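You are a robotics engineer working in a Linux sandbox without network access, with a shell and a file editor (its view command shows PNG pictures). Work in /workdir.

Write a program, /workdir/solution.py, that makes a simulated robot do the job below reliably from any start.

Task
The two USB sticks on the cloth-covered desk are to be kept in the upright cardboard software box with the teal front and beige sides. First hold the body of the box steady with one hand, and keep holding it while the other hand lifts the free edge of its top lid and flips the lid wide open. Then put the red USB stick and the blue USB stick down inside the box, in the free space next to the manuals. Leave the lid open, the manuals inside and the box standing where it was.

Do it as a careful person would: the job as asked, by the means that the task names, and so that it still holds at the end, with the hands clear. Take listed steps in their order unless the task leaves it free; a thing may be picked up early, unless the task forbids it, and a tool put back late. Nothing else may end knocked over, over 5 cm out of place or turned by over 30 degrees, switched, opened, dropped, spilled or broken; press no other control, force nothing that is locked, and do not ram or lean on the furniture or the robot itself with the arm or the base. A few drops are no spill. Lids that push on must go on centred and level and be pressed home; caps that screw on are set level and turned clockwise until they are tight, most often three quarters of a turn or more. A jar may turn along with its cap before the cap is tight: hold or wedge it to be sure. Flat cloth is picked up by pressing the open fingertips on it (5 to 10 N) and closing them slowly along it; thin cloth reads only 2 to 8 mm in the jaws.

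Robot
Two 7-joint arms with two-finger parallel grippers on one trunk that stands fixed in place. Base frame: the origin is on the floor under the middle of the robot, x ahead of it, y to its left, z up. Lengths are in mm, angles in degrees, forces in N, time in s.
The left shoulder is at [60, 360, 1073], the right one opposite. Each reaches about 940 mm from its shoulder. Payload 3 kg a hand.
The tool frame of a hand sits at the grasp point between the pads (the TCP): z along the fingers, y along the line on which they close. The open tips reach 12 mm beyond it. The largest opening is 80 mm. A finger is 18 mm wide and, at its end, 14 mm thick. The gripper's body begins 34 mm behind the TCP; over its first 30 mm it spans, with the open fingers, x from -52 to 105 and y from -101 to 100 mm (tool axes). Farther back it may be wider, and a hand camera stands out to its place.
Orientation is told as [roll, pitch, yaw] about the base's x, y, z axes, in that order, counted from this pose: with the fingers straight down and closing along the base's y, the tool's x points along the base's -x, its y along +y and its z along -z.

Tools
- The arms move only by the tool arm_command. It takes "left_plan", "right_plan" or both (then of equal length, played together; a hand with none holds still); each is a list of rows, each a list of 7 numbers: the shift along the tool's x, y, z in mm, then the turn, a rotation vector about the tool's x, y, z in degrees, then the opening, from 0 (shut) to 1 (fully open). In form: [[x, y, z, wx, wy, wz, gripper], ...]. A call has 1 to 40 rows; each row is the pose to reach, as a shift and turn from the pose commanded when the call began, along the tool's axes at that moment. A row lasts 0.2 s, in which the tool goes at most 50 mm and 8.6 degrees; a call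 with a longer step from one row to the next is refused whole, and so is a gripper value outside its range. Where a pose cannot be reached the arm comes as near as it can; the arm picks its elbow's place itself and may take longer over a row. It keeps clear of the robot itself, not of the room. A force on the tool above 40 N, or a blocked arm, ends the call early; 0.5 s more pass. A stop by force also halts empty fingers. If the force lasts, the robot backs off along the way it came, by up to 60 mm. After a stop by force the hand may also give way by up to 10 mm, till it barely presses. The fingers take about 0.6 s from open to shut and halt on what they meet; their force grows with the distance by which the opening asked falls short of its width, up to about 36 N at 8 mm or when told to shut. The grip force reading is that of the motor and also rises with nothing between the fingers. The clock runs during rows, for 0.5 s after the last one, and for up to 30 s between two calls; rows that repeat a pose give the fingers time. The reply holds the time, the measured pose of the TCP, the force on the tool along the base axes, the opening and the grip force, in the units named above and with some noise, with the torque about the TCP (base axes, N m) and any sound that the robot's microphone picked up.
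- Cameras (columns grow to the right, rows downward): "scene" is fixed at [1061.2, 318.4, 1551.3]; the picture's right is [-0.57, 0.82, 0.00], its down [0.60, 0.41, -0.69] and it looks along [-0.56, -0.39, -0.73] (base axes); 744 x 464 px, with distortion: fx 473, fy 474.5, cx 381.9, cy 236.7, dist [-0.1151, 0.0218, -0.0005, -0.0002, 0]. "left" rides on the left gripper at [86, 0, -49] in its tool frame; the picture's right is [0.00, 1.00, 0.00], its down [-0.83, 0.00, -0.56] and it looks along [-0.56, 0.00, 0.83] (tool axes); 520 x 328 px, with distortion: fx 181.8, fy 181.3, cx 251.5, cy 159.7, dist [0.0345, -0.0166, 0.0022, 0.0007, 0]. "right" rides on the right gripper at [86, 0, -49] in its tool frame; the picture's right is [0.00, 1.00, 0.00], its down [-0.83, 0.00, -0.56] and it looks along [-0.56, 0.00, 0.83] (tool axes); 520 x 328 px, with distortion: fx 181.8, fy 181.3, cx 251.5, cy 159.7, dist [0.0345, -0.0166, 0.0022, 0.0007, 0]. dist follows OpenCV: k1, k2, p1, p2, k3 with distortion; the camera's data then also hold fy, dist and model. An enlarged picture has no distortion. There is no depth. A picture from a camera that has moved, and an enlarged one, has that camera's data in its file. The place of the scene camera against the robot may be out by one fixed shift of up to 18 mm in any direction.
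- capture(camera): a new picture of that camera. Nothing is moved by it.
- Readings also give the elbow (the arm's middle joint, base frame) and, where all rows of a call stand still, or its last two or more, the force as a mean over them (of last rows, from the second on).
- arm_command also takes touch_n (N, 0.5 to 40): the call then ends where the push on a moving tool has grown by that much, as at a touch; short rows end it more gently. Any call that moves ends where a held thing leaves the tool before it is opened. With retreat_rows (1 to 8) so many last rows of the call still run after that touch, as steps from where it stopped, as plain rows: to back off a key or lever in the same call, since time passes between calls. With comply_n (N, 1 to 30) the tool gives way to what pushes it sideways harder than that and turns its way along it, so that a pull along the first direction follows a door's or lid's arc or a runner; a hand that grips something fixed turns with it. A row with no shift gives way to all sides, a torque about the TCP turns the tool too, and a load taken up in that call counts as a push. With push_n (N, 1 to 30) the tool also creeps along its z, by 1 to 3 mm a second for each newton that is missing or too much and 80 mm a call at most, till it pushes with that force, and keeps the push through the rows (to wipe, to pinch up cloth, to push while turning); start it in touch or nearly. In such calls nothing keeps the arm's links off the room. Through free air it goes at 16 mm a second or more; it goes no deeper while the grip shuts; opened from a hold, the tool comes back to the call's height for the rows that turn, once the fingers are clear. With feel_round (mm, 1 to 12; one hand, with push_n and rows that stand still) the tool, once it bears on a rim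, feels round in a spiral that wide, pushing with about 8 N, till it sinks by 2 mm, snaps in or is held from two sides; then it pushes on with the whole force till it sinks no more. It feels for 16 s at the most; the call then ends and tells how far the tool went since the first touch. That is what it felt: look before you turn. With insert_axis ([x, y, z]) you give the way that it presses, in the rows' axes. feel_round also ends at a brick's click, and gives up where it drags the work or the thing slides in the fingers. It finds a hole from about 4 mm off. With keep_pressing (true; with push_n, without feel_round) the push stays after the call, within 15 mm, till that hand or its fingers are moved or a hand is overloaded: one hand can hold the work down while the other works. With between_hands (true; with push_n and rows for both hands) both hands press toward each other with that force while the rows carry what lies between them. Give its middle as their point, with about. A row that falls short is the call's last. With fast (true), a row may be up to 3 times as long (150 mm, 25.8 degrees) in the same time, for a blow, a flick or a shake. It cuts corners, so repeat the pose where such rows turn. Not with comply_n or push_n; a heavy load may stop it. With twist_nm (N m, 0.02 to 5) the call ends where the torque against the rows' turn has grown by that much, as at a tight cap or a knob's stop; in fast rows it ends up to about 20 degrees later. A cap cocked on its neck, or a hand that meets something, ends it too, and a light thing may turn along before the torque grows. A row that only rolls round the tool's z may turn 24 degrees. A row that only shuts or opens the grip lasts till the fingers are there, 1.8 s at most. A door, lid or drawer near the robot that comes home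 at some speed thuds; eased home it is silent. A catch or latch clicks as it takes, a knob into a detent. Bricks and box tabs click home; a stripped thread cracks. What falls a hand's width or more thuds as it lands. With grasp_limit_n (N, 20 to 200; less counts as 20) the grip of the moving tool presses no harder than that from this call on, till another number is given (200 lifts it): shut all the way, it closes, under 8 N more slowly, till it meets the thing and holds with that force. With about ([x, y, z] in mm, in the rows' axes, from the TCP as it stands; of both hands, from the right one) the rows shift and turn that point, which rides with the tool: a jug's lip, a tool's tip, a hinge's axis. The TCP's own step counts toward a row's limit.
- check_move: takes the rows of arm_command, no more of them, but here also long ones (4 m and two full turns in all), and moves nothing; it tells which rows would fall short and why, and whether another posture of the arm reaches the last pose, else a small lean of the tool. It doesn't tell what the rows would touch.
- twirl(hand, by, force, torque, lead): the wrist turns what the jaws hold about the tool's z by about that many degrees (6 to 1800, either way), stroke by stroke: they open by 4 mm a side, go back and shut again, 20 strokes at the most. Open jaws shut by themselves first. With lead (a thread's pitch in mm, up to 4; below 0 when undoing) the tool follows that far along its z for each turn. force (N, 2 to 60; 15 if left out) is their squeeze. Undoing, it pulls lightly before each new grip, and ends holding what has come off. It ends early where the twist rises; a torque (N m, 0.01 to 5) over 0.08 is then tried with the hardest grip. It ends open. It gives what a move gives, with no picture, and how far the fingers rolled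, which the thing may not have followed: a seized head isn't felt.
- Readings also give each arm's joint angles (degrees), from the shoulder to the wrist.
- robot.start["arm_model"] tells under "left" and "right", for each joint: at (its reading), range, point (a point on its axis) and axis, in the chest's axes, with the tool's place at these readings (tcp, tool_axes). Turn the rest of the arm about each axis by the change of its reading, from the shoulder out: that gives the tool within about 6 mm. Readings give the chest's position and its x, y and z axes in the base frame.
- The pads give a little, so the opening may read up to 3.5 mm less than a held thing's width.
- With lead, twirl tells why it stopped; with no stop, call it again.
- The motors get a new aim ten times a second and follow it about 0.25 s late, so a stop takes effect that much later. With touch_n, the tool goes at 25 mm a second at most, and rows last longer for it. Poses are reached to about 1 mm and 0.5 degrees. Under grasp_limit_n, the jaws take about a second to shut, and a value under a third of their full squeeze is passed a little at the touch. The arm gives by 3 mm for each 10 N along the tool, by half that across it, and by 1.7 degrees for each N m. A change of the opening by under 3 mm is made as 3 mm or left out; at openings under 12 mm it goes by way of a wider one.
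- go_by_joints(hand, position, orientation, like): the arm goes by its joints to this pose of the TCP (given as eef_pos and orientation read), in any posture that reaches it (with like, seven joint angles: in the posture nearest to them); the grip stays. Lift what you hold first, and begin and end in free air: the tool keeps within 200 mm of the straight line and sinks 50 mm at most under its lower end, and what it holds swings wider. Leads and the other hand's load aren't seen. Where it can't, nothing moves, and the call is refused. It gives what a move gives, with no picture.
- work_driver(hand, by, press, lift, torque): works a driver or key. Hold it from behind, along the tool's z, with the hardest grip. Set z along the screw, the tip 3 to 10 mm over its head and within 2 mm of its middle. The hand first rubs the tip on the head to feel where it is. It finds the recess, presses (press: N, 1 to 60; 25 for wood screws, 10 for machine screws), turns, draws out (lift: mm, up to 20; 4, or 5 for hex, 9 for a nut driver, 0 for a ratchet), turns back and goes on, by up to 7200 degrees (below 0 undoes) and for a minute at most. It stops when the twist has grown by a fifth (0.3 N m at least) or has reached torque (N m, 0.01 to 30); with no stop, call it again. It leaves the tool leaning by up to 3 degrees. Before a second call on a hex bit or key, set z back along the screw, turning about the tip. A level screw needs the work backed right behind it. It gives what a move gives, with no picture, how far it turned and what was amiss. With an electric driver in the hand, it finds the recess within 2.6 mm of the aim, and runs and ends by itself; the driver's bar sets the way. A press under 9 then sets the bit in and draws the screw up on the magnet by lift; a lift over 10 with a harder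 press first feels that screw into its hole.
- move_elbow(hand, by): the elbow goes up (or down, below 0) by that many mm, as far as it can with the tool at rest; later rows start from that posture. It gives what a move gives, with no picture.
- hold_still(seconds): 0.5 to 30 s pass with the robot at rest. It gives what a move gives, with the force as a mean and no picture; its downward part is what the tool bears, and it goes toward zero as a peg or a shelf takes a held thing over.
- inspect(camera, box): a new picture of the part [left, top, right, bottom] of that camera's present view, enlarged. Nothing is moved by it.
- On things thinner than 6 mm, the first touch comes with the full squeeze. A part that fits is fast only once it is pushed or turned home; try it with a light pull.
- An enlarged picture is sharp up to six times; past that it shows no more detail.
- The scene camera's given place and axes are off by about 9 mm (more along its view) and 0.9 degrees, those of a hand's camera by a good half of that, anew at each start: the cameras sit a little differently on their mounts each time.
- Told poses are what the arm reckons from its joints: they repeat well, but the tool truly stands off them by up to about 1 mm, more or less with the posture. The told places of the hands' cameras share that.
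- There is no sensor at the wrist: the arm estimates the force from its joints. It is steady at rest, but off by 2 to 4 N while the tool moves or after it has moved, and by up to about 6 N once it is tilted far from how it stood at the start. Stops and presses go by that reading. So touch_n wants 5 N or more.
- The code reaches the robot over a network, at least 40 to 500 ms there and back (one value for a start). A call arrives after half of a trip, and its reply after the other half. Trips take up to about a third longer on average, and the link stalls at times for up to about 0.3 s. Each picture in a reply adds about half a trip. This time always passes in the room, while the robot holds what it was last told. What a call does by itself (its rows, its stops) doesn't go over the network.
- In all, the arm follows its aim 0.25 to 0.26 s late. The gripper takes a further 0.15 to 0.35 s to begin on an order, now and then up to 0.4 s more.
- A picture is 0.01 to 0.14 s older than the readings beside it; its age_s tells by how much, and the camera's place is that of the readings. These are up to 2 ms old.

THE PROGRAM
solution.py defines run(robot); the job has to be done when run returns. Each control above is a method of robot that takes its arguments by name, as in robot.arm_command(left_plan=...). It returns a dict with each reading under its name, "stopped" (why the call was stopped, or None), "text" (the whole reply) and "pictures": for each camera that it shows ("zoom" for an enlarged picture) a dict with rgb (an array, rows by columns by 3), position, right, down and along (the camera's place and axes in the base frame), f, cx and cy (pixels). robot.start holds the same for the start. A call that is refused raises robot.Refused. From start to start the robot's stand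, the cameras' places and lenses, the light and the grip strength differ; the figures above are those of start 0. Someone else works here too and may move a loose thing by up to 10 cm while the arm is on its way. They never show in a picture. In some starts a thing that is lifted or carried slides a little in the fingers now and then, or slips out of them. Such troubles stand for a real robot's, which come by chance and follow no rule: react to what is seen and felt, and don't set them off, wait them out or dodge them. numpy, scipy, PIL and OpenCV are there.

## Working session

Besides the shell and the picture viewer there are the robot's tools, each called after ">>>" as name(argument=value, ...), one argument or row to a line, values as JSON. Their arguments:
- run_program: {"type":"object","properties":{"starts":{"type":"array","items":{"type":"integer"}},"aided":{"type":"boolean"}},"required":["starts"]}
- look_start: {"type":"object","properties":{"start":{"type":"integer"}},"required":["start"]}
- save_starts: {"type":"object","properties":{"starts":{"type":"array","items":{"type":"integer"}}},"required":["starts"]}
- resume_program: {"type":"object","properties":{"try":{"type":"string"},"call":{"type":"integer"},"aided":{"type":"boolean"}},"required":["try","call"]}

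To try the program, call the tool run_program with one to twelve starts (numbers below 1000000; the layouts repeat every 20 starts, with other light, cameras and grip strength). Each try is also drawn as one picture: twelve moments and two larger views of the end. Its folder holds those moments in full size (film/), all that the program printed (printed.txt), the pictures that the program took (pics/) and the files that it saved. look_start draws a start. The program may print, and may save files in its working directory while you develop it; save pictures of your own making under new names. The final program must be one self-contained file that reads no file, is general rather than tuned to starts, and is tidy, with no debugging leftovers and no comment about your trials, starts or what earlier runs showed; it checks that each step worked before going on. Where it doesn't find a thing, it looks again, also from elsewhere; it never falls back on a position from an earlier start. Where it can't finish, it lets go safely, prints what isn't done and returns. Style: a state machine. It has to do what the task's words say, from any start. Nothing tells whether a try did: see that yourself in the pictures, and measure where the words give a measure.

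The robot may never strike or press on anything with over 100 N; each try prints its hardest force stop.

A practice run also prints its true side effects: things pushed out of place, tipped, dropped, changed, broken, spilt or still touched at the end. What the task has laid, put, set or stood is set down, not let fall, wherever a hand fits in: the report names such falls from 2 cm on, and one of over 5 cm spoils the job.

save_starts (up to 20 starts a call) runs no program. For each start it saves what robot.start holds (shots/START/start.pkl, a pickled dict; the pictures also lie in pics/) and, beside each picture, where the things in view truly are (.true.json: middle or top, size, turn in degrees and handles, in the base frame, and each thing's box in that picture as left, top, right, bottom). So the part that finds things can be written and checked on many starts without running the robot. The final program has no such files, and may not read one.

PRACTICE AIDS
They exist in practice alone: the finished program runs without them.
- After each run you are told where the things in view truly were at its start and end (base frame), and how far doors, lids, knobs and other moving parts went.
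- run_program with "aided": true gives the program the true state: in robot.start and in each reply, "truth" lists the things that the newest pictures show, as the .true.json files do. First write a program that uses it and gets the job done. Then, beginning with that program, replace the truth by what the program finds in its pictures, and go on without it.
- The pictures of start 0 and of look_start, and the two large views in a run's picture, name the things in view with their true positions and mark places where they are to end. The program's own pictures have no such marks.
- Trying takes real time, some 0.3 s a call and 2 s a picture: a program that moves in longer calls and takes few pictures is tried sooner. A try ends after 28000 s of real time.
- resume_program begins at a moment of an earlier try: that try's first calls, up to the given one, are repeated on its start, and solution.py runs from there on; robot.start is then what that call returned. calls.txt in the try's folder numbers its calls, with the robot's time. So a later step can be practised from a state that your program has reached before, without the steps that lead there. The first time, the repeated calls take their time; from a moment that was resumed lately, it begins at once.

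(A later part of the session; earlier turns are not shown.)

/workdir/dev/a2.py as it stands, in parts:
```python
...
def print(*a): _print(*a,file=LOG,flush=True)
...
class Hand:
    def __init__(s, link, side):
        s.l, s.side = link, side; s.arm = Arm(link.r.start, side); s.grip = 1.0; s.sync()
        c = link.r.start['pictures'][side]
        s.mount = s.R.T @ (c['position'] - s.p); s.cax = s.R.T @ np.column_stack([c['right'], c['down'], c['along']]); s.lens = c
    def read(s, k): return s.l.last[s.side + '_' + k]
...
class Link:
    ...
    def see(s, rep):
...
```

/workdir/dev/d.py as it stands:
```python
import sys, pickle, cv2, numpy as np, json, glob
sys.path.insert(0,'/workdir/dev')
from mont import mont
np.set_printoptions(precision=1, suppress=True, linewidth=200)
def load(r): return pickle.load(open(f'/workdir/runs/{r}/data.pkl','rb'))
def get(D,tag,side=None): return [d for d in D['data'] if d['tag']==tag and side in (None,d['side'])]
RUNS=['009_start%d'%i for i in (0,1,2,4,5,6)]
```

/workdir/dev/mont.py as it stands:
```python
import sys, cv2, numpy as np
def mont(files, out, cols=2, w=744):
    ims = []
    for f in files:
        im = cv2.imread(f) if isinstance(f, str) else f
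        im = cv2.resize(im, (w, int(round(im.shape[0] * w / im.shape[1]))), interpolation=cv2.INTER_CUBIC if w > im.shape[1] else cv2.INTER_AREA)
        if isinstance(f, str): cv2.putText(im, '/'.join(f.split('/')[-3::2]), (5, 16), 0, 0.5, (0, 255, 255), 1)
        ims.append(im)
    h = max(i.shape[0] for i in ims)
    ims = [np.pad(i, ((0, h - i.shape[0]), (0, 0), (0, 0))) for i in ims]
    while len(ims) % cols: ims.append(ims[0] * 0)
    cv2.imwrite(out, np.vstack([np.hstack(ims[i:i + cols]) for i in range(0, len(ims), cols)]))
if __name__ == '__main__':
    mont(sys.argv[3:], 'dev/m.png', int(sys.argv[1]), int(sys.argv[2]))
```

View /workdir/dev/m.png

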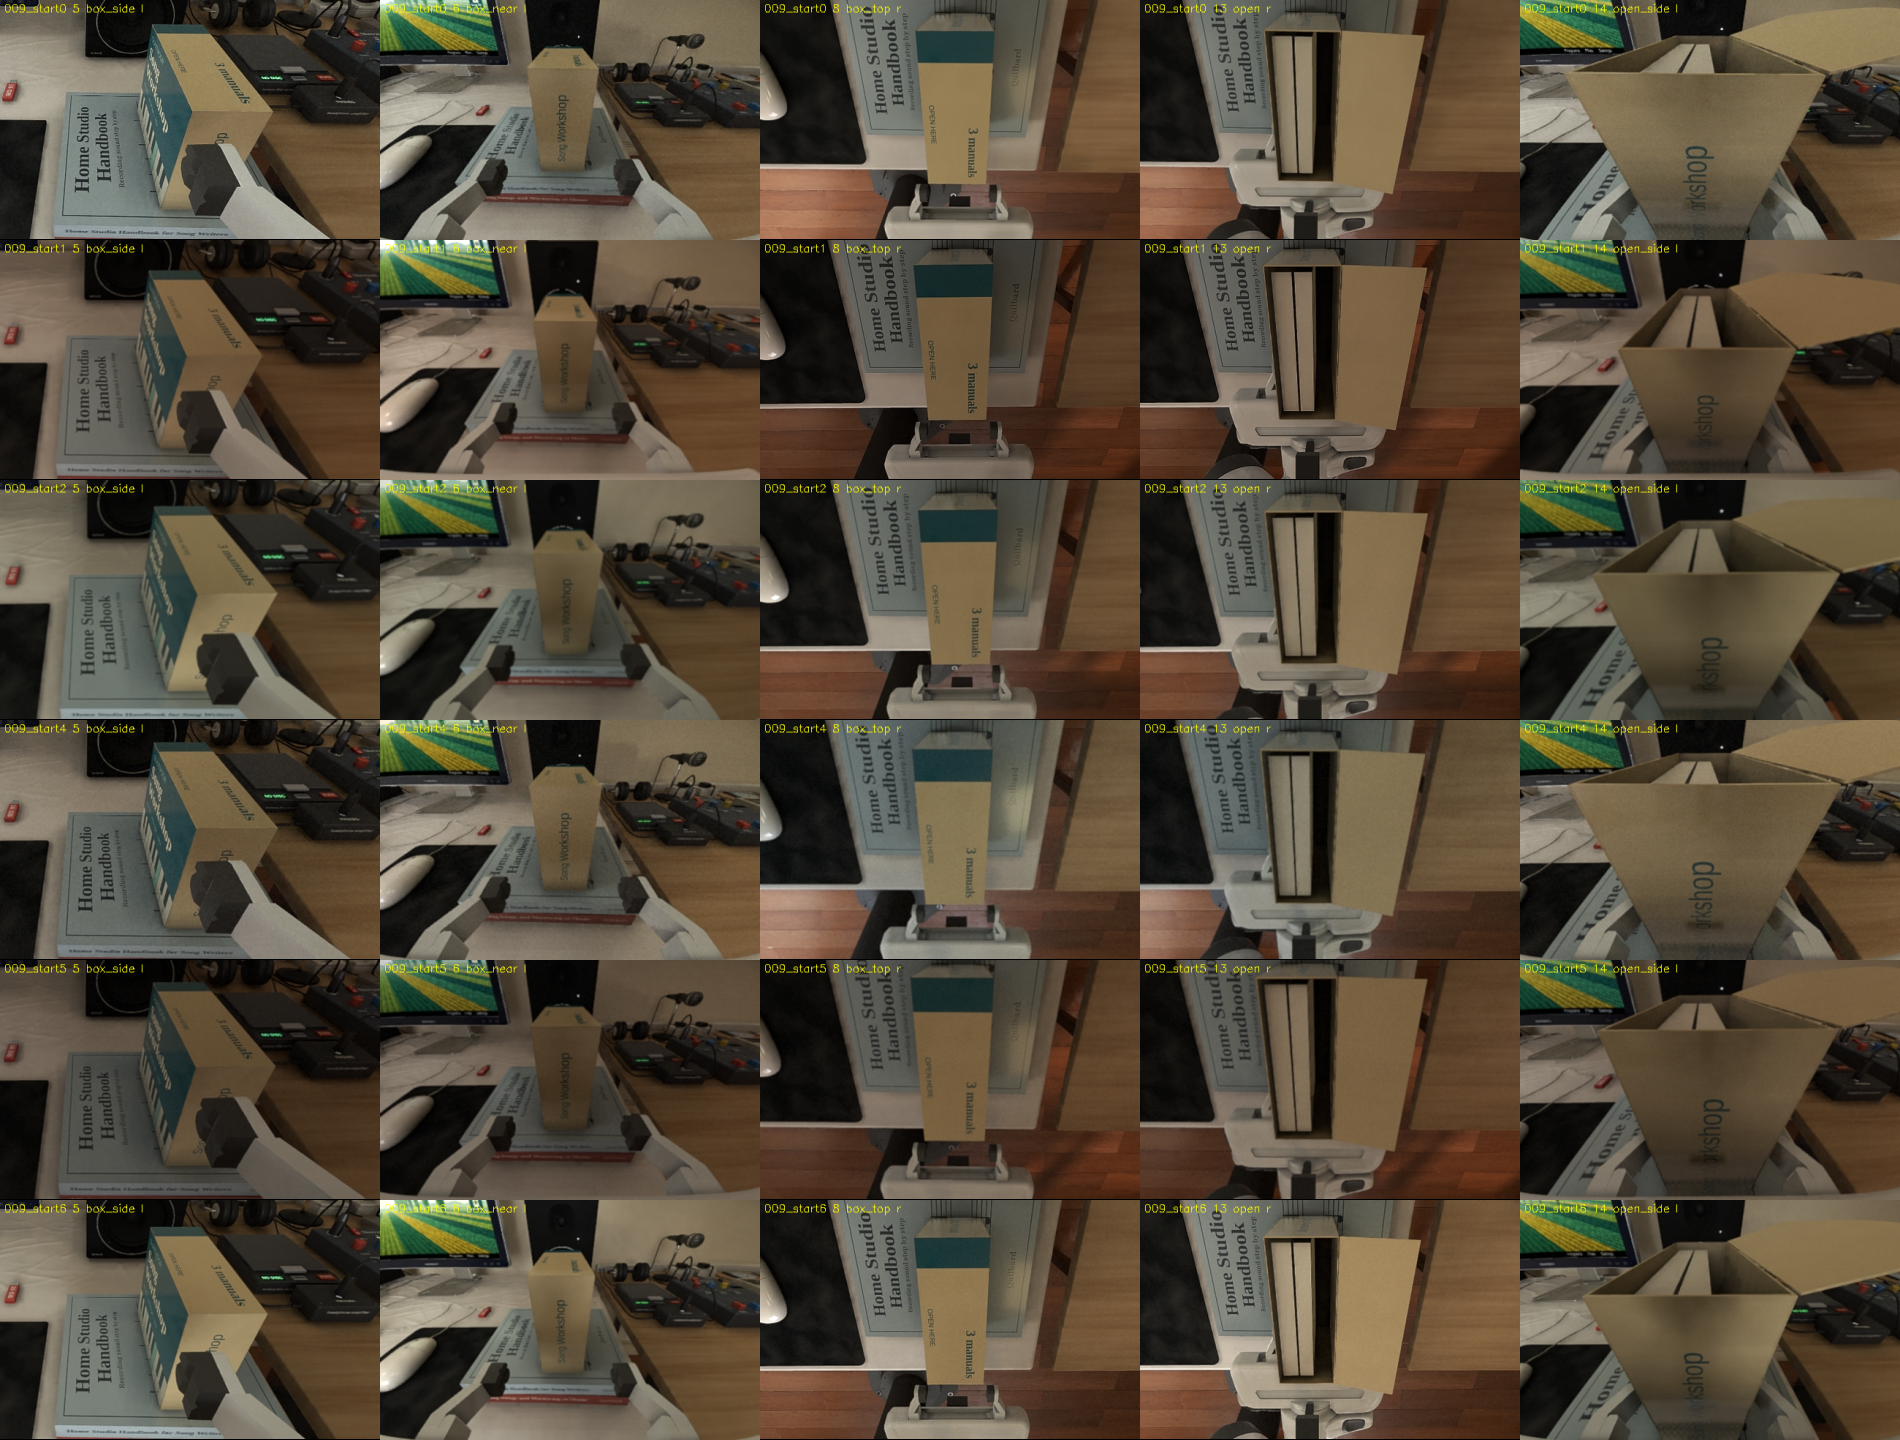

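```bash
cd /workdir; cat > dev/p0.py <<'E'
"""Hold the software box, flip its lid open and put the two USB sticks into the gap beside the manuals.

Lengths are in mm and angles in degrees. A pose is a point and a matrix whose columns are the axes.
"""
from dataclasses import dataclass
from itertools import product

import cv2
import numpy as np
from scipy import ndimage
from scipy.optimize import least_squares
from scipy.spatial.transform import Rotation

X, Y, Z = np.eye(3)
DOWN = np.diag([-1.0, 1.0, -1.0])        # fingers down, camera on the robot's side
FLIPPED = np.diag([1.0, -1.0, -1.0])     # fingers down, camera on the far side


# ---------------------------------------------------------------- geometry

def turn(axis, degrees):
    return Rotation.from_rotvec(np.multiply(axis, degrees), degrees=True).as_matrix()


def unit(v):
    return v / np.maximum(np.linalg.norm(v, axis=-1, keepdims=True), 1e-9)


def grid(*values):
    """Every combination of the given values, one to a row."""
    return np.stack(np.meshgrid(*values, indexing="ij"), -1).reshape(-1, len(values)).astype(float)


def matrix_of(orientation):
    return Rotation.from_euler("xyz", orientation, degrees=True).as_matrix() @ DOWN


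def orientation_of(axes):
    m = axes @ DOWN.T
    yaw = np.degrees(np.arctan2(m[1, 0], m[0, 0]))
    m = turn(Z, -yaw) @ m
    return np.array([np.degrees(np.arctan2(-m[1, 2], m[1, 1])), np.degrees(np.arctan2(-m[2, 0], m[0, 0])), yaw])


def placed(poses, points):
    """Points of a thing that stands at the poses (x, y, z, yaw): an array of poses by points by 3."""
    poses = np.atleast_2d(poses)
    c, s = np.cos(np.radians(poses[:, 3:4])), np.sin(np.radians(poses[:, 3:4]))
    x, y, z = np.reshape(points, (-1, 3)).T
    return np.stack([c * x - s * y, s * x + c * y, z + 0 * c], -1) + poses[:, None, :3]


def outline(*corners):
    """The segments that join the corners one after the other."""
    return np.array(list(zip(corners, corners[1:])), float)


E
cat > dev/p1.py <<'E'
# ---------------------------------------------------------------- pictures

class View:
    """A picture together with the camera that took it; shift corrects the camera's told place."""

    def __init__(self, picture, shift=0.0):
        self.rgb = np.asarray(picture["rgb"], np.float32)
        self.log = np.log(cv2.GaussianBlur(self.rgb, (0, 0), 0.7) + 10)
        self.size = np.array(self.rgb.shape[1::-1])
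        self.eye = np.array(picture["position"], float) + shift
        self.axes = np.column_stack([picture["right"], picture["down"], picture["along"]]).astype(float)
        self.focal = np.array([picture["f"], picture.get("fy", picture["f"])], float)
        self.centre = np.array([picture["cx"], picture["cy"]], float)
        self.dist = np.array(picture.get("dist", np.zeros(5)), float)

    def project(self, points):
        """Pixels of the points; those far out of the field of view land outside the picture."""
        local = (np.asarray(points) - self.eye) @ self.axes
        flat = local[..., :2] / np.maximum(local[..., 2:], 1e-3)
        x, y = flat[..., 0], flat[..., 1]
        k1, k2, p1, p2, k3 = self.dist
        r2 = np.minimum(x * x + y * y, np.sum((0.6 * self.size / self.focal) ** 2))
        gain = 1 + r2 * (k1 + r2 * (k2 + r2 * k3))
        x, y = np.clip(x, -3, 3), np.clip(y, -3, 3)
        bent = np.stack([x * gain + 2 * p1 * x * y + p2 * (r2 + 2 * x * x),
                         y * gain + 2 * p2 * x * y + p1 * (r2 + 2 * y * y)], -1)
        return np.where(local[..., 2:] > 1, bent * self.focal + self.centre, -1e4)

    def ray(self, pixels):
        pixels = np.asarray(pixels, float)
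        bent = (pixels.reshape(-1, 1, 2) - self.centre) / self.focal
        flat = cv2.undistortPoints(bent, np.eye(3), self.dist).reshape(pixels.shape)
        return unit(flat @ self.axes[:, :2].T + self.axes[:, 2])

    def at_height(self, pixels, height):
        rays = self.ray(pixels)
        return self.eye + rays * (height - self.eye[2]) / np.minimum(rays[..., 2:], -1e-3)

    def shows(self, pixels, border=1):
        return np.all((pixels >= border) & (pixels <= self.size - 1 - border), -1)

    def match(self, colour):
        """How well each pixel has the named colour, from 0 to 1."""
        return COLOURS[colour](self.log[..., 0] - self.log[..., 1], self.log[..., 1] - self.log[..., 2])


def ramp(value, low, high):
    return np.clip((value - low) / (high - low), 0, 1)


# Colours by the logarithms of red over green and of green over blue, which shade leaves alone.
COLOURS = {
    "teal": lambda rg, gb: ramp(rg, -0.12, -0.3) * ramp(abs(gb + 0.03), 0.33, 0.2),
    "beige": lambda rg, gb: ramp(gb, 0.12, 0.22) * ramp(abs(rg - 0.15), 0.3, 0.2),
    "red": lambda rg, gb: ramp(rg - np.maximum(gb, 0), 0.3, 0.7),
    "blue": lambda rg, gb: ramp(gb, -0.1, -0.35) * ramp(rg, 0.0, -0.2),
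}


def sample(image, pixels):
    """The image at the pixels, zero outside it."""
    flat = np.asarray(pixels, np.float32).reshape(-1, 2)
    padded = np.resize(flat, (-(-len(flat) // 1024), 1024, 2))
    values = cv2.remap(np.asarray(image, np.float32), padded, None, cv2.INTER_LINEAR)
    return values.reshape(-1, *image.shape[2:])[:len(flat)].reshape(pixels.shape[:-1] + image.shape[2:])


def blobs(mask, least):
    """Pixels of the connected patches of a mask, the largest first."""
    count, labels, stats, _ = cv2.connectedComponentsWithStats(mask.astype(np.uint8))
    order = sorted(range(1, count), key=lambda i: -stats[i, cv2.CC_STAT_AREA])
    return [np.argwhere(labels == i)[:, ::-1].astype(float) for i in order[:20] if stats[i, cv2.CC_STAT_AREA] >= least]


def climb(score, start, spread, rounds=10, count=300):
    """Searches round start for the best score, which takes one guess to a row."""
    random = np.random.default_rng(0)
    best, mean, shape = np.array(start, float), np.array(start, float), np.diag(np.square(spread, dtype=float))
    for _ in range(rounds):
        guesses = np.vstack([best, random.multivariate_normal(mean, shape, count)])
        scores = score(guesses)
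        elite = guesses[np.argsort(-scores)[:count // 10]]
        best, mean, shape = elite[0], elite.mean(0), 0.3 * shape + np.cov(elite.T)
    return best, scores.max()


def find_edges(view, segments, reach, image):
    """Cuts the segments into pieces and seeks the strongest edge of the image beside each.

    Gives for each piece its segment, its place on that, the pixel of the edge, its normal and its strength.
    """
    lengths = np.linalg.norm(np.diff(view.project(segments), axis=1)[:, 0], axis=1)
    counts = np.clip(np.round(lengths / 16), 1, 8).astype(int)
    index = np.repeat(np.arange(len(segments)), counts)
    part = np.concatenate([(np.arange(n) + 0.5) / n for n in counts])
    along = part[:, None] + np.linspace(-0.35, 0.35, 7) / counts[index, None]
    pixels = view.project(segments[index, :1] + along[..., None] * np.diff(segments, axis=1)[index])
    normal = unit(pixels[:, -1] - pixels[:, 0])[:, ::-1] * [1, -1]
    offsets = np.arange(-reach - 1.5, reach + 1.6, 0.5)
    across = pixels[:, None] + offsets[:, None, None] * normal[:, None, None]
    profile = sample(np.atleast_3d(image), across).mean(2)
    slope = np.linalg.norm(profile[:, 4:] - profile[:, :-4], axis=-1)
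    offsets = offsets[2:-2]
    peaks = (slope[:, 1:-1] >= slope[:, :-2]) & (slope[:, 1:-1] > slope[:, 2:])
    merit = peaks * np.minimum(slope[:, 1:-1], 0.5) * np.exp(-(offsets[1:-1] / reach) ** 2)
    rows, peak = np.arange(len(index)), merit.argmax(1) + 1
    before, top, after = (slope[rows, peak + step] for step in (-1, 0, 1))
    offset = offsets[peak] + 0.25 * np.clip((after - before) / np.maximum(2 * top - before - after, 1e-6), -1, 1)
    strength = ramp(top, 0.03, 0.15) * (merit.max(1) > 0)
    keep = view.shows(across).all((1, 2)) & (lengths[index] > 3)
    return [v[keep] for v in (index, part, pixels[:, 3] + offset[:, None] * normal, normal, strength)]


def fit_edges(views, model, start, spread, reaches=(6, 4, 2.5, 2), colour=None):
    """Fits the segments model(values, view) to the edges in the views.

    spread tells how far the values may lie from start. Gives the values and the share of the edges that fits.
    """
    values = start = np.array(start, float)

    def gaps(guess):
        out = []
        for view, (index, part, pixel, normal, _) in zip(views, found):
            a, b = model(guess, view, values)[index].swapaxes(0, 1)
            out.append(np.sum((view.project(a + part[:, None] * (b - a)) - pixel) * normal, 1))
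        return np.concatenate(out)

    for reach in reaches:
        found = [find_edges(v, model(values, v, values), reach, v.log if colour is None else v.match(colour))
                 for v in views]
        weight = np.concatenate([f[-1] for f in found])
        if len(weight) < 4:
            return values, 0.0
        fit = least_squares(lambda v: np.r_[gaps(v) * weight, (v - start) / spread * 0.3], values,
                            loss="cauchy", f_scale=reach / 4, x_scale=spread, max_nfev=20).x
        share = np.mean((np.abs(gaps(fit)) < 1.2) * weight)
        values = fit
    return values, share


# The border between a finger's dark pad and its light body, in tool axes from the pad's face.
PAD_BORDER = outline((9.0, 9.6, 12.0), (9.4, 9.4, -3.8), (9.8, 8.1, -4.1), (-7.8, 8.2, -3.9))


def camera_shift(view, tcp, axes, opening):
    """How far a hand's camera sits off its told place, in tool axes, by where it sees its own fingers."""
    border = PAD_BORDER + Y * opening / 2
    both = np.concatenate([border, border * [1, -1, 1]])
    brightness = view.log.mean(-1)
    along = np.linspace(0.1, 0.9, 8)[:, None]
    points = np.concatenate([a + along * (b - a) for a, b in border[[0, 2]]])

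    def contrast(shifts):
        total = 0
        for side in (1, -1):
            light, dark = (sample(brightness, view.project(tcp + ((points + Y * gap) * [1, side, 1] - shifts[:, None]) @ axes.T))
                           for gap in (1.0, -1.0))
            total = total + np.minimum(light - dark, 0.6).mean(1)
        return total

    shifts = grid(*[np.arange(-16, 16.1, 1.6)] * 3)
    rough, _ = climb(contrast, shifts[contrast(shifts).argmax()], [1.5] * 3, rounds=5)
    return fit_edges([view], lambda shift, *_: tcp + (both - shift) @ axes.T, rough, np.full(3, 3.0), (3, 2, 2))


E
cat >> dev/d.py <<'E'
def parts(*names):
    g={}
    for n in names: exec(compile(open(f'/workdir/dev/{n}.py').read(),n,'exec'),g)
    g.pop('__builtins__',None); return g
def draw(view,segs,im=None,s=2,col=(0,255,255)):
    if im is None: im=cv2.resize(view.rgb[:,:,::-1].astype(np.uint8),None,fx=s,fy=s,interpolation=cv2.INTER_CUBIC)
    for a,b in segs:
        P=view.project(a+np.linspace(0,1,8)[:,None]*(b-a))
        if np.abs(P).max()<3000: cv2.polylines(im,[np.round(((P+.5)*s-.5)*16).astype(np.int32)],False,col,1,cv2.LINE_AA,4)
    return im
E
cat > dev/t1.py <<'E'
from d import *
import time
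for n in ('p0','p1'): exec(open(f'/workdir/dev/{n}.py').read())
S=[]
for r in RUNS:
    D=load(r)
    for side in ('left','right'):
        out=[]
        for pic,rd in [(D['start']['pictures'][side],D['start'])]+[(d['cam'],d['read']) for t in ('fingers','fingers20','box_near','box_top_full') for d in get(D,t,side)]:
            t=time.time(); sh,q=camera_shift(View(pic),np.array(rd[side+'_eef_pos']),matrix_of(rd[side+'_orientation']),rd[side+'_opening']); out.append('%s %.2f'%(sh,q))
        print(r,side,' | '.join(out), '%.2f'%(time.time()-t))
for i in range(20):
    st=pickle.load(open(f'/workdir/shots/{i}/start.pkl','rb'))
    for side in ('left','right'):
        sh,q=camera_shift(View(st['pictures'][side]),np.array(st[side+'_eef_pos']),matrix_of(st[side+'_orientation']),st[side+'_opening']); S.append(np.r_[sh,q*10])
S=np.array(S); print(S.mean(0),S.std(0),S.min(0),S.max(0))
E
cd dev; python3 t1.py
```

```text
009_start0 left [-1.3  2.9  0.2] 1.00 | [-1.4  2.5  0.2] 1.00 | [-1.4  2.5  0.4] 1.00 | [-1.   3.1  0.6] 1.00 0.09
009_start0 right [ 2.4 -1.9 -4.3] 0.83 | [ 2.2 -2.  -3.9] 0.75 | [ 2.6 -2.2 -4.5] 0.95 | [ 3.2  0.9 -4.8] 1.00 0.09
009_start1 left [11.4  0.  -6.8] 1.00 | [11.1 -0.3 -6.5] 1.00 | [ 7.4 -0.2 -4.1] 0.21 | [12.4 -0.9 -6.9] 1.00 0.09
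009_start1 right [-2.4 -2.6 -2.7] 1.00 | [-2.5 -2.8 -2.5] 1.00 | [-2.5 -2.5 -2.5] 0.95 | [ 0.8 -3.8 -2.8] 1.00 0.09
009_start2 left [ 2.4 -3.1  1.1] 0.83 | [ 2.  -3.3  1.1] 0.83 | [ 2.  -3.3  1.6] 0.92 | [ 2.8 -2.6  2.3] 0.83 0.08
009_start2 right [ 1.8 -4.5 -2.4] 1.00 | [ 1.7 -4.6 -2.3] 1.00 | [ 1.8 -4.4 -2.2] 1.00 | [ 2.4 -0.9 -2.7] 1.00 0.08
009_start4 left [-3.7  0.5 -0.1] 1.00 | [-3.9  0.2 -0.1] 1.00 | [-3.4  0.4 -0.1] 0.71 | [-3.  -0.8  0.3] 1.00 0.09
009_start4 right [ 0.1 -1.5  0.3] 1.00 | [-0.1 -1.6  0.5] 0.93 | [ 1.2 -1.9 -0.3] 0.55 | [ 3.  -2.5  0.7] 1.00 0.09
009_start5 left [-2.1 -3.5 -2.1] 1.00 | [-2.7 -3.3 -1.8] 0.80 | [-1.8 -3.7 -1.9] 0.95 | [-1.8 -2.4 -2.5] 1.00 0.08
009_start5 right [-6.  -0.7  2. ] 0.75 | [11.1 11.5 -8.6] 0.86 | [-5.  -0.5  1.8] 0.97 | [-7.6  2.1  1.4] 1.00 0.08
009_start6 left [ 4.8  3.9 -1.7] 1.00 | [ 4.5  3.7 -1.7] 1.00 | [ 5.1  3.9 -1.7] 1.00 | [ 5.3  2.9 -1.3] 1.00 0.10
009_start6 right [ 6.6 -3.6 -8.4] 1.00 | [ 6.4 -3.7 -8.3] 1.00 | [ 6.8 -3.7 -8.5] 0.95 | [10.1 -3.6 -8.6] 1.00 0.10
[ 1.5 -0.2  1.2  9.6] [4.8 2.9 4.7 0.7] [-9.3 -7.1 -8.4  7.5] [11.4  7.5 12.8 10. ]
```

```bash
cd /workdir/dev; cat > t2.py <<'E'
from d import *
for n in ('p0','p1'): exec(open(f'/workdir/dev/{n}.py').read())
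np.set_printoptions(precision=2)
D=load('009_start0')
for side in ('left','right'):
    A0=None
    for tag,pic,rd in [('start',D['start']['pictures'][side],D['start'])]+[(d['tag'],d['cam'],d['read']) for d in D['data'][:30] if d['side']==side]:
        R=matrix_of(rd[side+'_orientation']); p=np.array(rd[side+'_eef_pos']); v=View(pic)
        A=R.T@v.axes; A0=A if A0 is None else A0
        sh=camera_shift(v,p,R,rd[side+'_opening']) if 'dist' in pic else ''
        print(side,tag,R.T@(v.eye-p),Rotation.from_matrix(A@A0.T).as_rotvec(degrees=True),pic['age_s'] if 'age_s' in pic else '',rd[side+'_opening'],sh)
print(D['start']['pictures']['left']['right'],D['start']['pictures']['left']['along'])
E
python3 t2.py
```

```text
left start [ 86.21  -0.05 -48.55] [0. 0. 0.] 0.021 79.9 (array([-1.34,  2.87,  0.24]), np.float32(1.0))
left fingers [ 86.22   0.15 -48.45] [ 0.01  0.   -0.01] 0.035 79.9 
left fingers20 [ 86.21  -0.05 -48.55] [ 0.    0.   -0.01] 0.039 19.4 
left box_side_full [ 86.    -0.39 -49.2 ] [-0.04  0.04 -0.02] 0.045 79.6 (array([-1.1 ,  3.18,  0.77]), np.float32(1.0))
left box_side [ 86.1   -0.49 -49.1 ] [-0.02  0.03 -0.05] 0.048 79.6 
left box_near [ 85.9   -0.64 -49.2 ] [-0.29  0.11 -0.02] 0.022 79.6 (array([-1.05,  3.14,  0.56]), np.float32(1.0))
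left box_near2 [ 86.1   -0.16 -49.9 ] [-0.22  0.11  0.02] 0.037 79.6 (array([-1.29,  2.79,  1.3 ]), np.float32(1.0))
left held [ 85.9   -0.57 -49.4 ] [-0.13  0.1   0.03] 0.029 57.1 (array([ 9.03, -4.71, 15.54]), np.float32(0.39807016))
left lid40 [ 85.9    0.   -49.71] [-0.09  0.12  0.03] 0.043 57.1 (array([ 9.5 , -5.21, 15.81]), np.float32(0.5511933))
left open_side [ 85.91  -0.05 -49.68] [-0.05  0.13 -0.04] 0.041 57.1 (array([ 8.74, -5.14, 15.77]), np.float32(0.5))
left red_scan0 [ 85.32  -0.41 -49.48] [-0.07  0.16 -0.02] 0.031 79.9 (array([-0.59,  3.16,  0.99]), np.float32(1.0))
left red_scan1 [ 85.46  -0.51 -48.97] [-0.05  0.08 -0.01] 0.048 79.9 (array([-0.65,  3.31,  0.59]), np.float32(1.0))
left red_scan2 [ 85.82  -0.5  -48.8 ] [-0.17  0.08 -0.01] 0.049 79.9 (array([-1.04,  3.16,  0.4 ]), np.float32(1.0))
left red_scan3 [ 86.34   0.01 -50.11] [-0.25  0.27 -0.03] 0.036 79.9 (array([-1.73,  2.51,  1.41]), np.float32(1.0))
left red_near [ 85.4   -0.53 -49.01] [-0.2   0.08  0.01] 0.047 44.9 
left red_low [ 84.59  -0.25 -48.2 ] [-0.07  0.16  0.05] 0.051 40.1 
left red_grip [ 85.39  -0.51 -49.37] [-0.1   0.1  -0.04] 0.026 18.0 
left red_lift [ 85.59  -0.03 -49.13] [-0.16  0.08  0.02] 0.026 18.0 
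left red_carry [ 85.76  -0.35 -49.02] [-0.1   0.1   0.01] 0.027 18.0 
left red_turned [ 86.33  -0.71 -49.47] [-0.04  0.05  0.07] 0.028 18.0 
left red_over [ 86.32  -0.28 -49.83] [-0.08  0.05  0.07] 0.029 18.0 
left blue_scan0 [ 85.36  -0.53 -48.8 ] [-0.17  0.08 -0.06] 0.051 40.1 (array([-0.2 ,  3.  ,  0.36]), np.float32(1.0))
right start [ 86.59   1.1  -49.05] [-0. -0.  0.] 0.029 79.9 (array([ 2.39, -1.91, -4.27]), np.float32(0.8333333))
right fingers [ 86.59   1.1  -49.05] [-0.  0. -0.] 0.051 79.9 
right fingers20 [ 86.59   1.1  -49.15] [-0.  0.  0.] 0.045 20.1 
right box_top_full [ 85.43  -1.75 -48.8 ] [-0.04  0.16 -0.05] 0.034 79.9 (array([ 3.24,  0.91, -4.79]), np.float32(1.0))
right box_top [ 85.43  -1.55 -48.8 ] [-0.03  0.18 -0.04] 0.041 79.9 
right box_held [ 85.51  -1.33 -48.95] [-0.14  0.08 -0.05] 0.05 79.9 
right open [ 84.79  -1.52 -48.85] [ 0.05  0.04 -0.04] 0.033 79.9 
right open_free [ 85.39  -1.39 -48.95] [-0.12  0.05 -0.06] 0.031 79.9 
right red_check [ 85.63  -1.33 -48.9 ] [-0.01  0.04 -0.13] 0.034 79.9 
right red_check_full [ 85.52  -1.63 -48.9 ] [ 0.02  0.04 -0.14] 0.034 79.9 (array([ 3.27,  0.66, -4.7 ]), np.float32(1.0))
[0. 1. 0.] [ 0.56  0.   -0.83]
```

```bash
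cd /workdir/dev; python3 - <<'E'
s=open('p1.py').read()
i=s.index("def camera_shift"); 
s=s[:i]+'''def camera_place(view, tcp, axes, opening):
    """Where a hand's camera truly sits, in tool axes, by where it sees its own fingers; and how well they fit."""
    brightness = view.log.mean(-1)
    along = np.linspace(0.1, 0.9, 6)[:, None]
    border = PAD_BORDER + Y * opening / 2
    top, back = (a + along * (b - a) for a, b in border[[0, 2]])
    points = np.array([top + 1.2 * Y, top + 3 * Y, top - 1.2 * Y, top - 5 * Y, back + 1.2 * Y, back - 1.2 * Y])

    def contrast(shifts):
        total = 0
        for side in (1, -1):
            seen = sample(brightness, view.project(tcp + (points * [1, side, 1] - shifts[:, None, None]) @ axes.T))
            light, dark = seen[:, :2].reshape(len(seen), -1), seen[:, 2:4].reshape(len(seen), -1)
            total += np.minimum(light.min(1) - dark.max(1), 0.7) - light.std(1) - dark.std(1)
            total += np.minimum(seen[:, 4] - seen[:, 5], 0.4).mean(1)
        return total

    shifts = grid(*[np.arange(-18, 18.1, 1.5)] * 3)
    rough, _ = climb(contrast, shifts[contrast(shifts).argmax()], [1.5] * 3, rounds=5)
    both = np.concatenate([border, border * [1, -1, 1]])
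    shift, share = fit_edges([view], lambda v, *_: tcp + (both - v) @ axes.T, rough, np.full(3, 3.0), (3, 2, 2))
    return (view.eye - tcp) @ axes + shift, share


'''
open('p1.py','w').write(s)
E
cat > t1.py <<'E'
from d import *
import time
for n in ('p0','p1'): exec(open(f'/workdir/dev/{n}.py').read())
def place(pic,rd,side): return camera_place(View(pic),np.array(rd[side+'_eef_pos']),matrix_of(rd[side+'_orientation']),rd[side+'_opening'])
for r in RUNS:
    D=load(r)
    for side in ('left','right'):
        m0,q0=place(D['start']['pictures'][side],D['start'],side); out=[]
        for d in D['data']:
            if d['side']==side and d['read'][side+'_opening']>70 and ('dist' in d['cam'] or d['tag']=='fingers'):
                m,q=place(d['cam'],d['read'],side); out.append('%.1f/%.1f'%(np.linalg.norm(m-m0),q))
        print(r,side,m0,q0,' '.join(out))
S=[]
for i in range(20):
    st=pickle.load(open(f'/workdir/shots/{i}/start.pkl','rb'))
    for side in ('left','right'):
        sh,q=place(st['pictures'][side],st,side); S.append(np.r_[sh,q*10])
S=np.array(S); print(S.mean(0),S.std(0),S.min(0),S.max(0))
E
python3 t1.py
```

```text
009_start0 left [ 84.9   2.8 -48.3] 1.0 0.2/1.0 0.1/1.0 0.5/1.0 0.3/1.0 0.2/1.0 0.1/1.0 0.2/1.0 0.5/1.0
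009_start0 right [ 89.   -0.8 -53.3] 0.8333333 0.4/0.8 0.4/1.0 0.4/1.0 0.3/1.0
009_start1 left [ 97.8  -0.6 -55.4] 1.0 0.4/1.0 0.2/1.0 0.3/1.0 0.3/1.0 0.2/1.0 0.2/1.0 0.4/1.0 0.2/1.0
009_start1 right [ 85.2  -3.5 -51.8] 1.0 0.2/1.0 0.2/1.0 0.1/1.0 0.2/1.0
009_start2 left [ 88.8  -2.7 -47.5] 0.8333333 0.3/0.8 0.5/0.8 0.3/0.8 0.3/0.8 0.5/0.8 0.5/0.8 0.6/1.0 0.4/0.8
009_start2 right [ 88.   -3.2 -51.3] 1.0 0.3/1.0 0.3/1.0 0.3/1.0 0.3/1.0
009_start4 left [ 82.5  -0.  -48.9] 1.0 0.2/1.0 0.5/1.0 0.5/1.0 0.4/1.0 0.2/1.0 0.4/1.0 0.4/1.0 0.3/1.0
009_start4 right [ 87.6  -2.4 -48.3] 1.0 0.3/0.9 0.2/1.0 0.2/1.0 0.2/1.0
009_start5 left [ 83.5  -3.  -50.8] 1.0 0.6/0.8 0.3/1.0 0.3/1.0 0.3/1.0 0.2/1.0 0.4/1.0 0.3/1.0 0.2/1.0
009_start5 right [ 79.1   0.3 -46.7] 0.75 0.7/0.8 0.5/1.0 0.5/1.0 0.5/1.0
009_start6 left [ 91.5   3.3 -50.5] 1.0 0.3/1.0 0.0/1.0 0.3/1.0 0.1/1.0 0.2/1.0 0.4/1.0 0.2/1.0 0.2/1.0
009_start6 right [ 94.4  -3.7 -57.1] 1.0 0.3/1.0 0.3/1.0 0.3/1.0 0.2/1.0
[ 87.3  -0.3 -47.3   9.6] [4.3 2.5 4.5 0.7] [ 77.3  -6.5 -57.1   7.5] [ 97.8   3.4 -35.9  10. ]
```

```bash
cd /workdir/dev; python3 - <<'E'
s=open('p1.py').read()
s=s.replace('''camera that took it; shift corrects the camera's told place."""

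    def __init__(self, picture, shift=0.0):''','''camera that took it; eye replaces the camera's told place."""

    def __init__(self, picture, eye=None):''').replace('''np.array(picture["position"], float) + shift''','''np.array(picture["position"] if eye is None else eye, float)''')
open('p1.py','w').write(s)
E
cat > p2.py <<'E'
# ---------------------------------------------------------------- the box
# Its own axes: the origin in the middle of its top, x along it toward the lid's teal stripe, y out of the teal front.

HALF_LENGTH, HALF_WIDTH, BOX_HEIGHT = 69.5, 29.0, 137.0
STRIPE = 49.5                            # where the lid's teal stripe begins


def cuboid_edges(low, high, eye):
    """The edges of a cuboid that an eye, given in the cuboid's axes, can see."""
    bounds = np.array([low, high], float)
    facing = np.array([eye < bounds[0], eye > bounds[1]])
    edges = []
    for (a, b, c), i, j in product(((0, 1, 2), (1, 2, 0), (2, 0, 1)), (0, 1), (0, 1)):
        if facing[i, b] or facing[j, c]:
            edge = bounds.copy()
            edge[:, b], edge[:, c] = bounds[i, b], bounds[j, c]
            edges.append(edge)
    return np.array(edges)


def local(pose, points):
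    return (np.asarray(points) - pose[:3]) @ turn(Z, pose[3])


def box_patches():
    """Patches of the shut box and just beside it: points, outward normal, colour and weight."""
    length, width, upper = np.linspace(-62, 62, 7), np.linspace(-23, 23, 3), np.linspace(-80, -8, 4)
    beside = np.r_[grid([-79, 79], [HALF_WIDTH], upper), grid(length, [19], [0]), grid(length, [HALF_WIDTH], [-147])]
    round_stripe = np.r_[grid([60], [-37], [0]), grid([78], width, [0])]
    return [(grid(length, [HALF_WIDTH], upper), Y, "teal", 2.0), (beside, Y, "teal", -1.0),
            (grid([55, 64], width, [0]), Z, "teal", 1.0), (round_stripe, Z, "teal", -0.5),
            (grid(np.linspace(-62, 42, 6), width, [0]), Z, "beige", 1.0),
            (grid(length, [HALF_WIDTH + 8], [0]), Z, "beige", -0.3),
            (grid([-HALF_LENGTH], width, np.linspace(-125, -10, 5)), -X, "beige", 0.7)]


def box_likeness(views):
    """A score of how much the views look like the shut box at given poses."""
    maps = [{c: cv2.GaussianBlur(v.match(c), (0, 0), 1.2) for c in ("teal", "beige")} for v in views]
    patches = box_patches()

    def score(poses):
        total = np.zeros(len(poses))
        for points, normal, colour, weight in patches:
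            world = placed(poses, points)
            outward = placed(poses, normal)[:, 0] - poses[:, :3]
            for view, colours in zip(views, maps):
                facing = ramp(np.sum(unit(view.eye - world.mean(1)) * outward, 1), 0.05, 0.35)
                pixels = view.project(world)
                seen = sample(colours[colour], pixels) - (0.3 * view.shows(pixels) if weight > 0 else 0)
                total += weight * facing * seen.mean(1)
        return total

    return score


def search_box(views):
    """The likeliest pose of the shut box, sought along the rays through teal patches; and its score."""
    score = box_likeness(views)
    guesses = []
    for view in views:
        for blob in blobs(cv2.blur(view.match("teal"), (3, 3)) > 0.5, 25)[:8]:
            centres = view.eye + np.arange(120, 1300, 20)[:, None] * view.ray(blob.mean(0))
            for yaw, patch in product(range(-45, 46, 15), ([0, HALF_WIDTH, -45], [60, 0, 0])):
                tops = centres - turn(Z, yaw) @ patch
                guesses += [[*top, yaw] for top in tops if 350 < top[0] < 950 and 750 < top[2] < 1100]
    if not guesses:
        return None, 0.0
    guesses = np.array(guesses)
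    starts = guesses[np.argsort(-score(guesses))[:4]]
    return max((climb(score, start, [15, 15, 15, 8], count=200) for start in starts), key=lambda found: found[1])


def shut_box_edges(pose, view, about):
    edges = cuboid_edges([-HALF_LENGTH, -HALF_WIDTH, -BOX_HEIGHT], [HALF_LENGTH, HALF_WIDTH, 0], local(about, view.eye))
    stripe = outline((STRIPE, -HALF_WIDTH, 0), (STRIPE, HALF_WIDTH, 0))
    return placed(pose, np.r_[edges, stripe]).reshape(-1, 2, 3)


def measure_box(views, rough):
    """The pose of the shut box from close views, and the share of its edges that fits."""
    pose, _ = climb(box_likeness(views), rough, [12, 12, 12, 4])
    return fit_edges(views, shut_box_edges, pose, np.array([5, 5, 8, 3]), (9, 6, 4, 2.5, 2))


E
cat >> d.py <<'E'
def T(truth,name): return [t for t in truth if t['name']==name]
E
cat > t3.py <<'E'
from d import *
import time
for n in ('p0','p1','p2'): exec(open(f'/workdir/dev/{n}.py').read())
def startviews(st):
    V=[View(st['pictures']['scene'])]; M={}
    for side in ('left','right'):
        pic=st['pictures'][side]; p,R=np.array(st[side+'_eef_pos']),matrix_of(st[side+'_orientation'])
        M[side],q=camera_place(View(pic),p,R,st[side+'_opening']); V.append(View(pic,p+R@M[side]))
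    return V,M
def view(d,M):
    s=d['side']; return View(d['cam'],np.array(d['read'][s+'_eef_pos'])+matrix_of(d['read'][s+'_orientation'])@M[s])
if __name__=='__main__':
  for i in range(20):
    st=pickle.load(open(f'/workdir/shots/{i}/start.pkl','rb')); V,M=startviews(st)
    tr=np.array([T(json.load(open(f'/workdir/shots/{i}/pics/000_{c}.true.json'))['things'],'software box') for c in ('left','right','scene')],object)
    tr=[np.array(t['centre'])+[0,0,69] for x in tr for t in x][0]
    t=time.time(); out=[]
    for vs in (V,V[:1],V[1:2],V[2:]):
        p,s=search_box(vs); out.append('%s %.1f'%(None if p is None else np.round(p-np.r_[tr,0]).astype(int),s))
    print(i,' | '.join(out),'%.1fs'%(time.time()-t))
E
python3 t3.py
```

```text
0 [ 2 -6 -4 -1] 3.8 | [  7 -32  -5   4] 1.8 | [  9 -19 -16  -1] 2.5 | [ 46   9 -39  -3] 1.4 1.0s
1 [-3 -1 -1 -1] 3.6 | [-13  17   4   6] 1.7 | [-4 -1 -1 -1] 2.1 | [-116 -322   91  -39] 0.9 0.9s
2 [ 3 -1  0  0] 3.5 | [13  2 27 -1] 2.3 | [ 3 -5  0  0] 2.4 | [-42 358 162 -55] 0.4 0.9s
3 [ 4 -3 -6  1] 4.4 | [-37 -19 -75   1] 1.2 | [ 15 -36 -20  -1] 2.1 | [ 44  17 -46  -2] 1.6 0.9s
4 [ 0 -2 -5  0] 3.9 | [-22  31 -63   0] 1.4 | [ 10 -19 -23   0] 2.3 | [ 74  53 -88  -3] 1.5 1.0s
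5 [-18 -14  24  -2] 2.5 | [  30 -205  -73   -9] 1.5 | [  8 -25 -29  -2] 1.5 | [ 80 428 130 -55] 0.5 1.0s
6 [ 2  4 -8  1] 4.4 | [  2  13 -12   6] 1.9 | [ 2  0 -8  0] 2.2 | [-146 -245   86  -70] 0.9 1.0s
7 [-7  1  4 -1] 5.0 | [-25  11 -22  -3] 1.4 | [-2 -2 -1 -1] 2.4 | [ 33   5 -32  -2] 1.6 1.0s
8 [-5  6  1  0] 3.8 | [-28   8 -34   0] 1.4 | [ 11 -16 -24   0] 2.1 | [  66   47 -103   -3] 1.2 0.9s
9 [-2 -4 -2  0] 2.8 | [222 353 212 -23] 0.6 | [-7  0  3 -1] 1.9 | [ 29 355 152 -62] 0.5 0.9s
10 [  4  -4 -11   0] 2.8 | [-34 -28 -38   1] 1.3 | [ 10 -11 -21   0] 2.1 | [ 105   59 -123   -5] 1.3 0.9s
11 [-1 -3 -9 -1] 4.0 | [  2   5 -17   5] 1.6 | [ 1 -7 -7 -1] 2.2 | [ -92 -254   78  -72] 0.9 0.9s
12 [-5 -1  3  1] 4.3 | [-23 -26 -20   4] 1.6 | [  59 -177 -220   -6] 1.5 | [ 84  35 -92  -6] 1.3 0.9s
13 [-3  2 -6  0] 3.6 | [ 19 -16   6   5] 1.7 | [  2  -6 -15   0] 2.4 | [ 71  23 -82  -3] 1.4 0.9s
14 [  4 -26   3   0] 3.0 | [-32 -70 -65  -5] 2.0 | [ 29 -97 -78  -1] 1.6 | [ -67 -297   25  -53] 0.8 0.9s
15 [-12  -2   5   5] 3.2 | [-14  -1   6   6] 2.1 | [ 159 -140 -168  -15] 1.1 | [-148 -300  113  -41] 0.9 0.9s
16 [-3 -4 -2 -1] 3.8 | [-51  49 -92  -3] 1.4 | [ 20 -71 -56  -4] 1.9 | [-118 -304   57  -39] 0.9 0.9s
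17 [-11   9   9  -1] 3.9 | [-55  25 -74  -2] 1.4 | [  55  -93 -110   -2] 1.6 | [ 67  21 -84  -5] 1.2 0.9s
18 [ 2 -3  1  1] 4.2 | [ 34 -15 -10   6] 1.6 | [ 11 -26 -20   0] 2.4 | [ 59  14 -53  -3] 1.3 0.9s
19 [ 3 -5 -9 -2] 4.5 | [ 8  7 -7  5] 1.7 | [ 1 -4 -6 -1] 2.2 | [-149 -271   93  -40] 0.9 0.9s
```

```bash
cd /workdir/dev; cat > t4.py <<'E'
from t3 import *
ims=[]
for r in RUNS:
    D=load(r); V,M=startviews(D['start']); rough,s=search_box(V)
    tr=np.r_[np.array(T(D['start']['truth'],'software box')[0]['centre'])+[0,0,69],0]
    out=[]
    for tags in (['box_side'],['box_side_full'],['box_top'],['box_near'],['box_near2'],['box_side','box_top'],['box_held']):
        vs=[view(get(D,t)[0],M) for t in tags]
        p,q=measure_box(vs,rough); out.append('%s %.2f'%(p-tr,q))
        if len(tags)==2 and r in RUNS[3:5]: ims+=[draw(v,shut_box_edges(p,v,p)) for v in vs]
    print(r[-1],' | '.join(out))
mont(ims,'m.png',2,900)
E
python3 t4.py
```

```text
0 [13.7 -5.9 -4.3  1.3] 0.41 | [-0.4  0.8  3.1  0. ] 0.92 | [ 0.4 -2.1 -2.3 -0.3] 0.79 | [ 28.2  22.9 -35.1  14.5] 0.46 | [ 18.9  32.7 -42.   22.8] 0.35 | [ 0.9 -1.5  0.8 -0.5] 0.66 | [ 0.3 -1.3 -3.  -0.6] 0.81
1 [1.3 1.9 3.7 0.3] 0.81 | [16.  -5.5 -3.7 -0. ] 0.50 | [ 0.2 -1.7 -1.7  0.6] 0.79 | [ 1.  -0.7  2.4 -1. ] 0.83 | [ 22.4  30.7 -37.2  19.8] 0.40 | [ 1.4  0.5  2.  -0.9] 0.46 | [-0.1 -1.1 -2.   0.4] 0.78
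2 [1.1 0.3 2.1 0.4] 0.60 | [-0.2  2.1  4.   0.7] 0.89 | [ 0.9 -3.2 -0.3  0.4] 0.81 | [ 24.4  22.2 -40.5  13.7] 0.47 | [ 17.2  30.7 -40.8  21. ] 0.45 | [1.1 0.2 2.  0.5] 0.49 | [ 0.1 -1.1 -1.5  0.2] 0.82
4 [-0.5 -0.5  1.6 -0.2] 0.78 | [-1.3  1.   3.1 -0.1] 0.89 | [-0.2 -0.9 -1.1 -0. ] 0.81 | [ 35.   25.4 -47.8  14.2] 0.41 | [ 35.1  40.8 -53.8  22.6] 0.39 | [ 0.1 -0.9  1.  -0.2] 0.75 | [ 0.1  0.  -0.9 -0.2] 0.74
5 [1.1 1.9 1.9 0.3] 0.71 | [1.  2.8 2.9 0.6] 0.83 | [ -1.2   1.9 -26.3  -0.2] 0.42 | [ 17.4  21.5 -35.1  13.8] 0.56 | [ 11.9  29.  -38.   20.7] 0.50 | [1.2 1.8 1.8 0.3] 0.55 | [ 0.9 -2.1 -2.7  0.1] 0.79
6 [ 1.3 -2.   3.5 -0.4] 0.67 | [ 0.2 -0.8  4.7 -0.6] 0.97 | [ 0.3  0.8 -2.2  0.3] 0.86 | [ 19.6  22.9 -38.8  15.9] 0.52 | [ 27.2  39.6 -46.1  24.1] 0.46 | [-0.2 -0.2  4.7  0.1] 0.60 | [-0.   0.7 -2.8  0.3] 0.83
```

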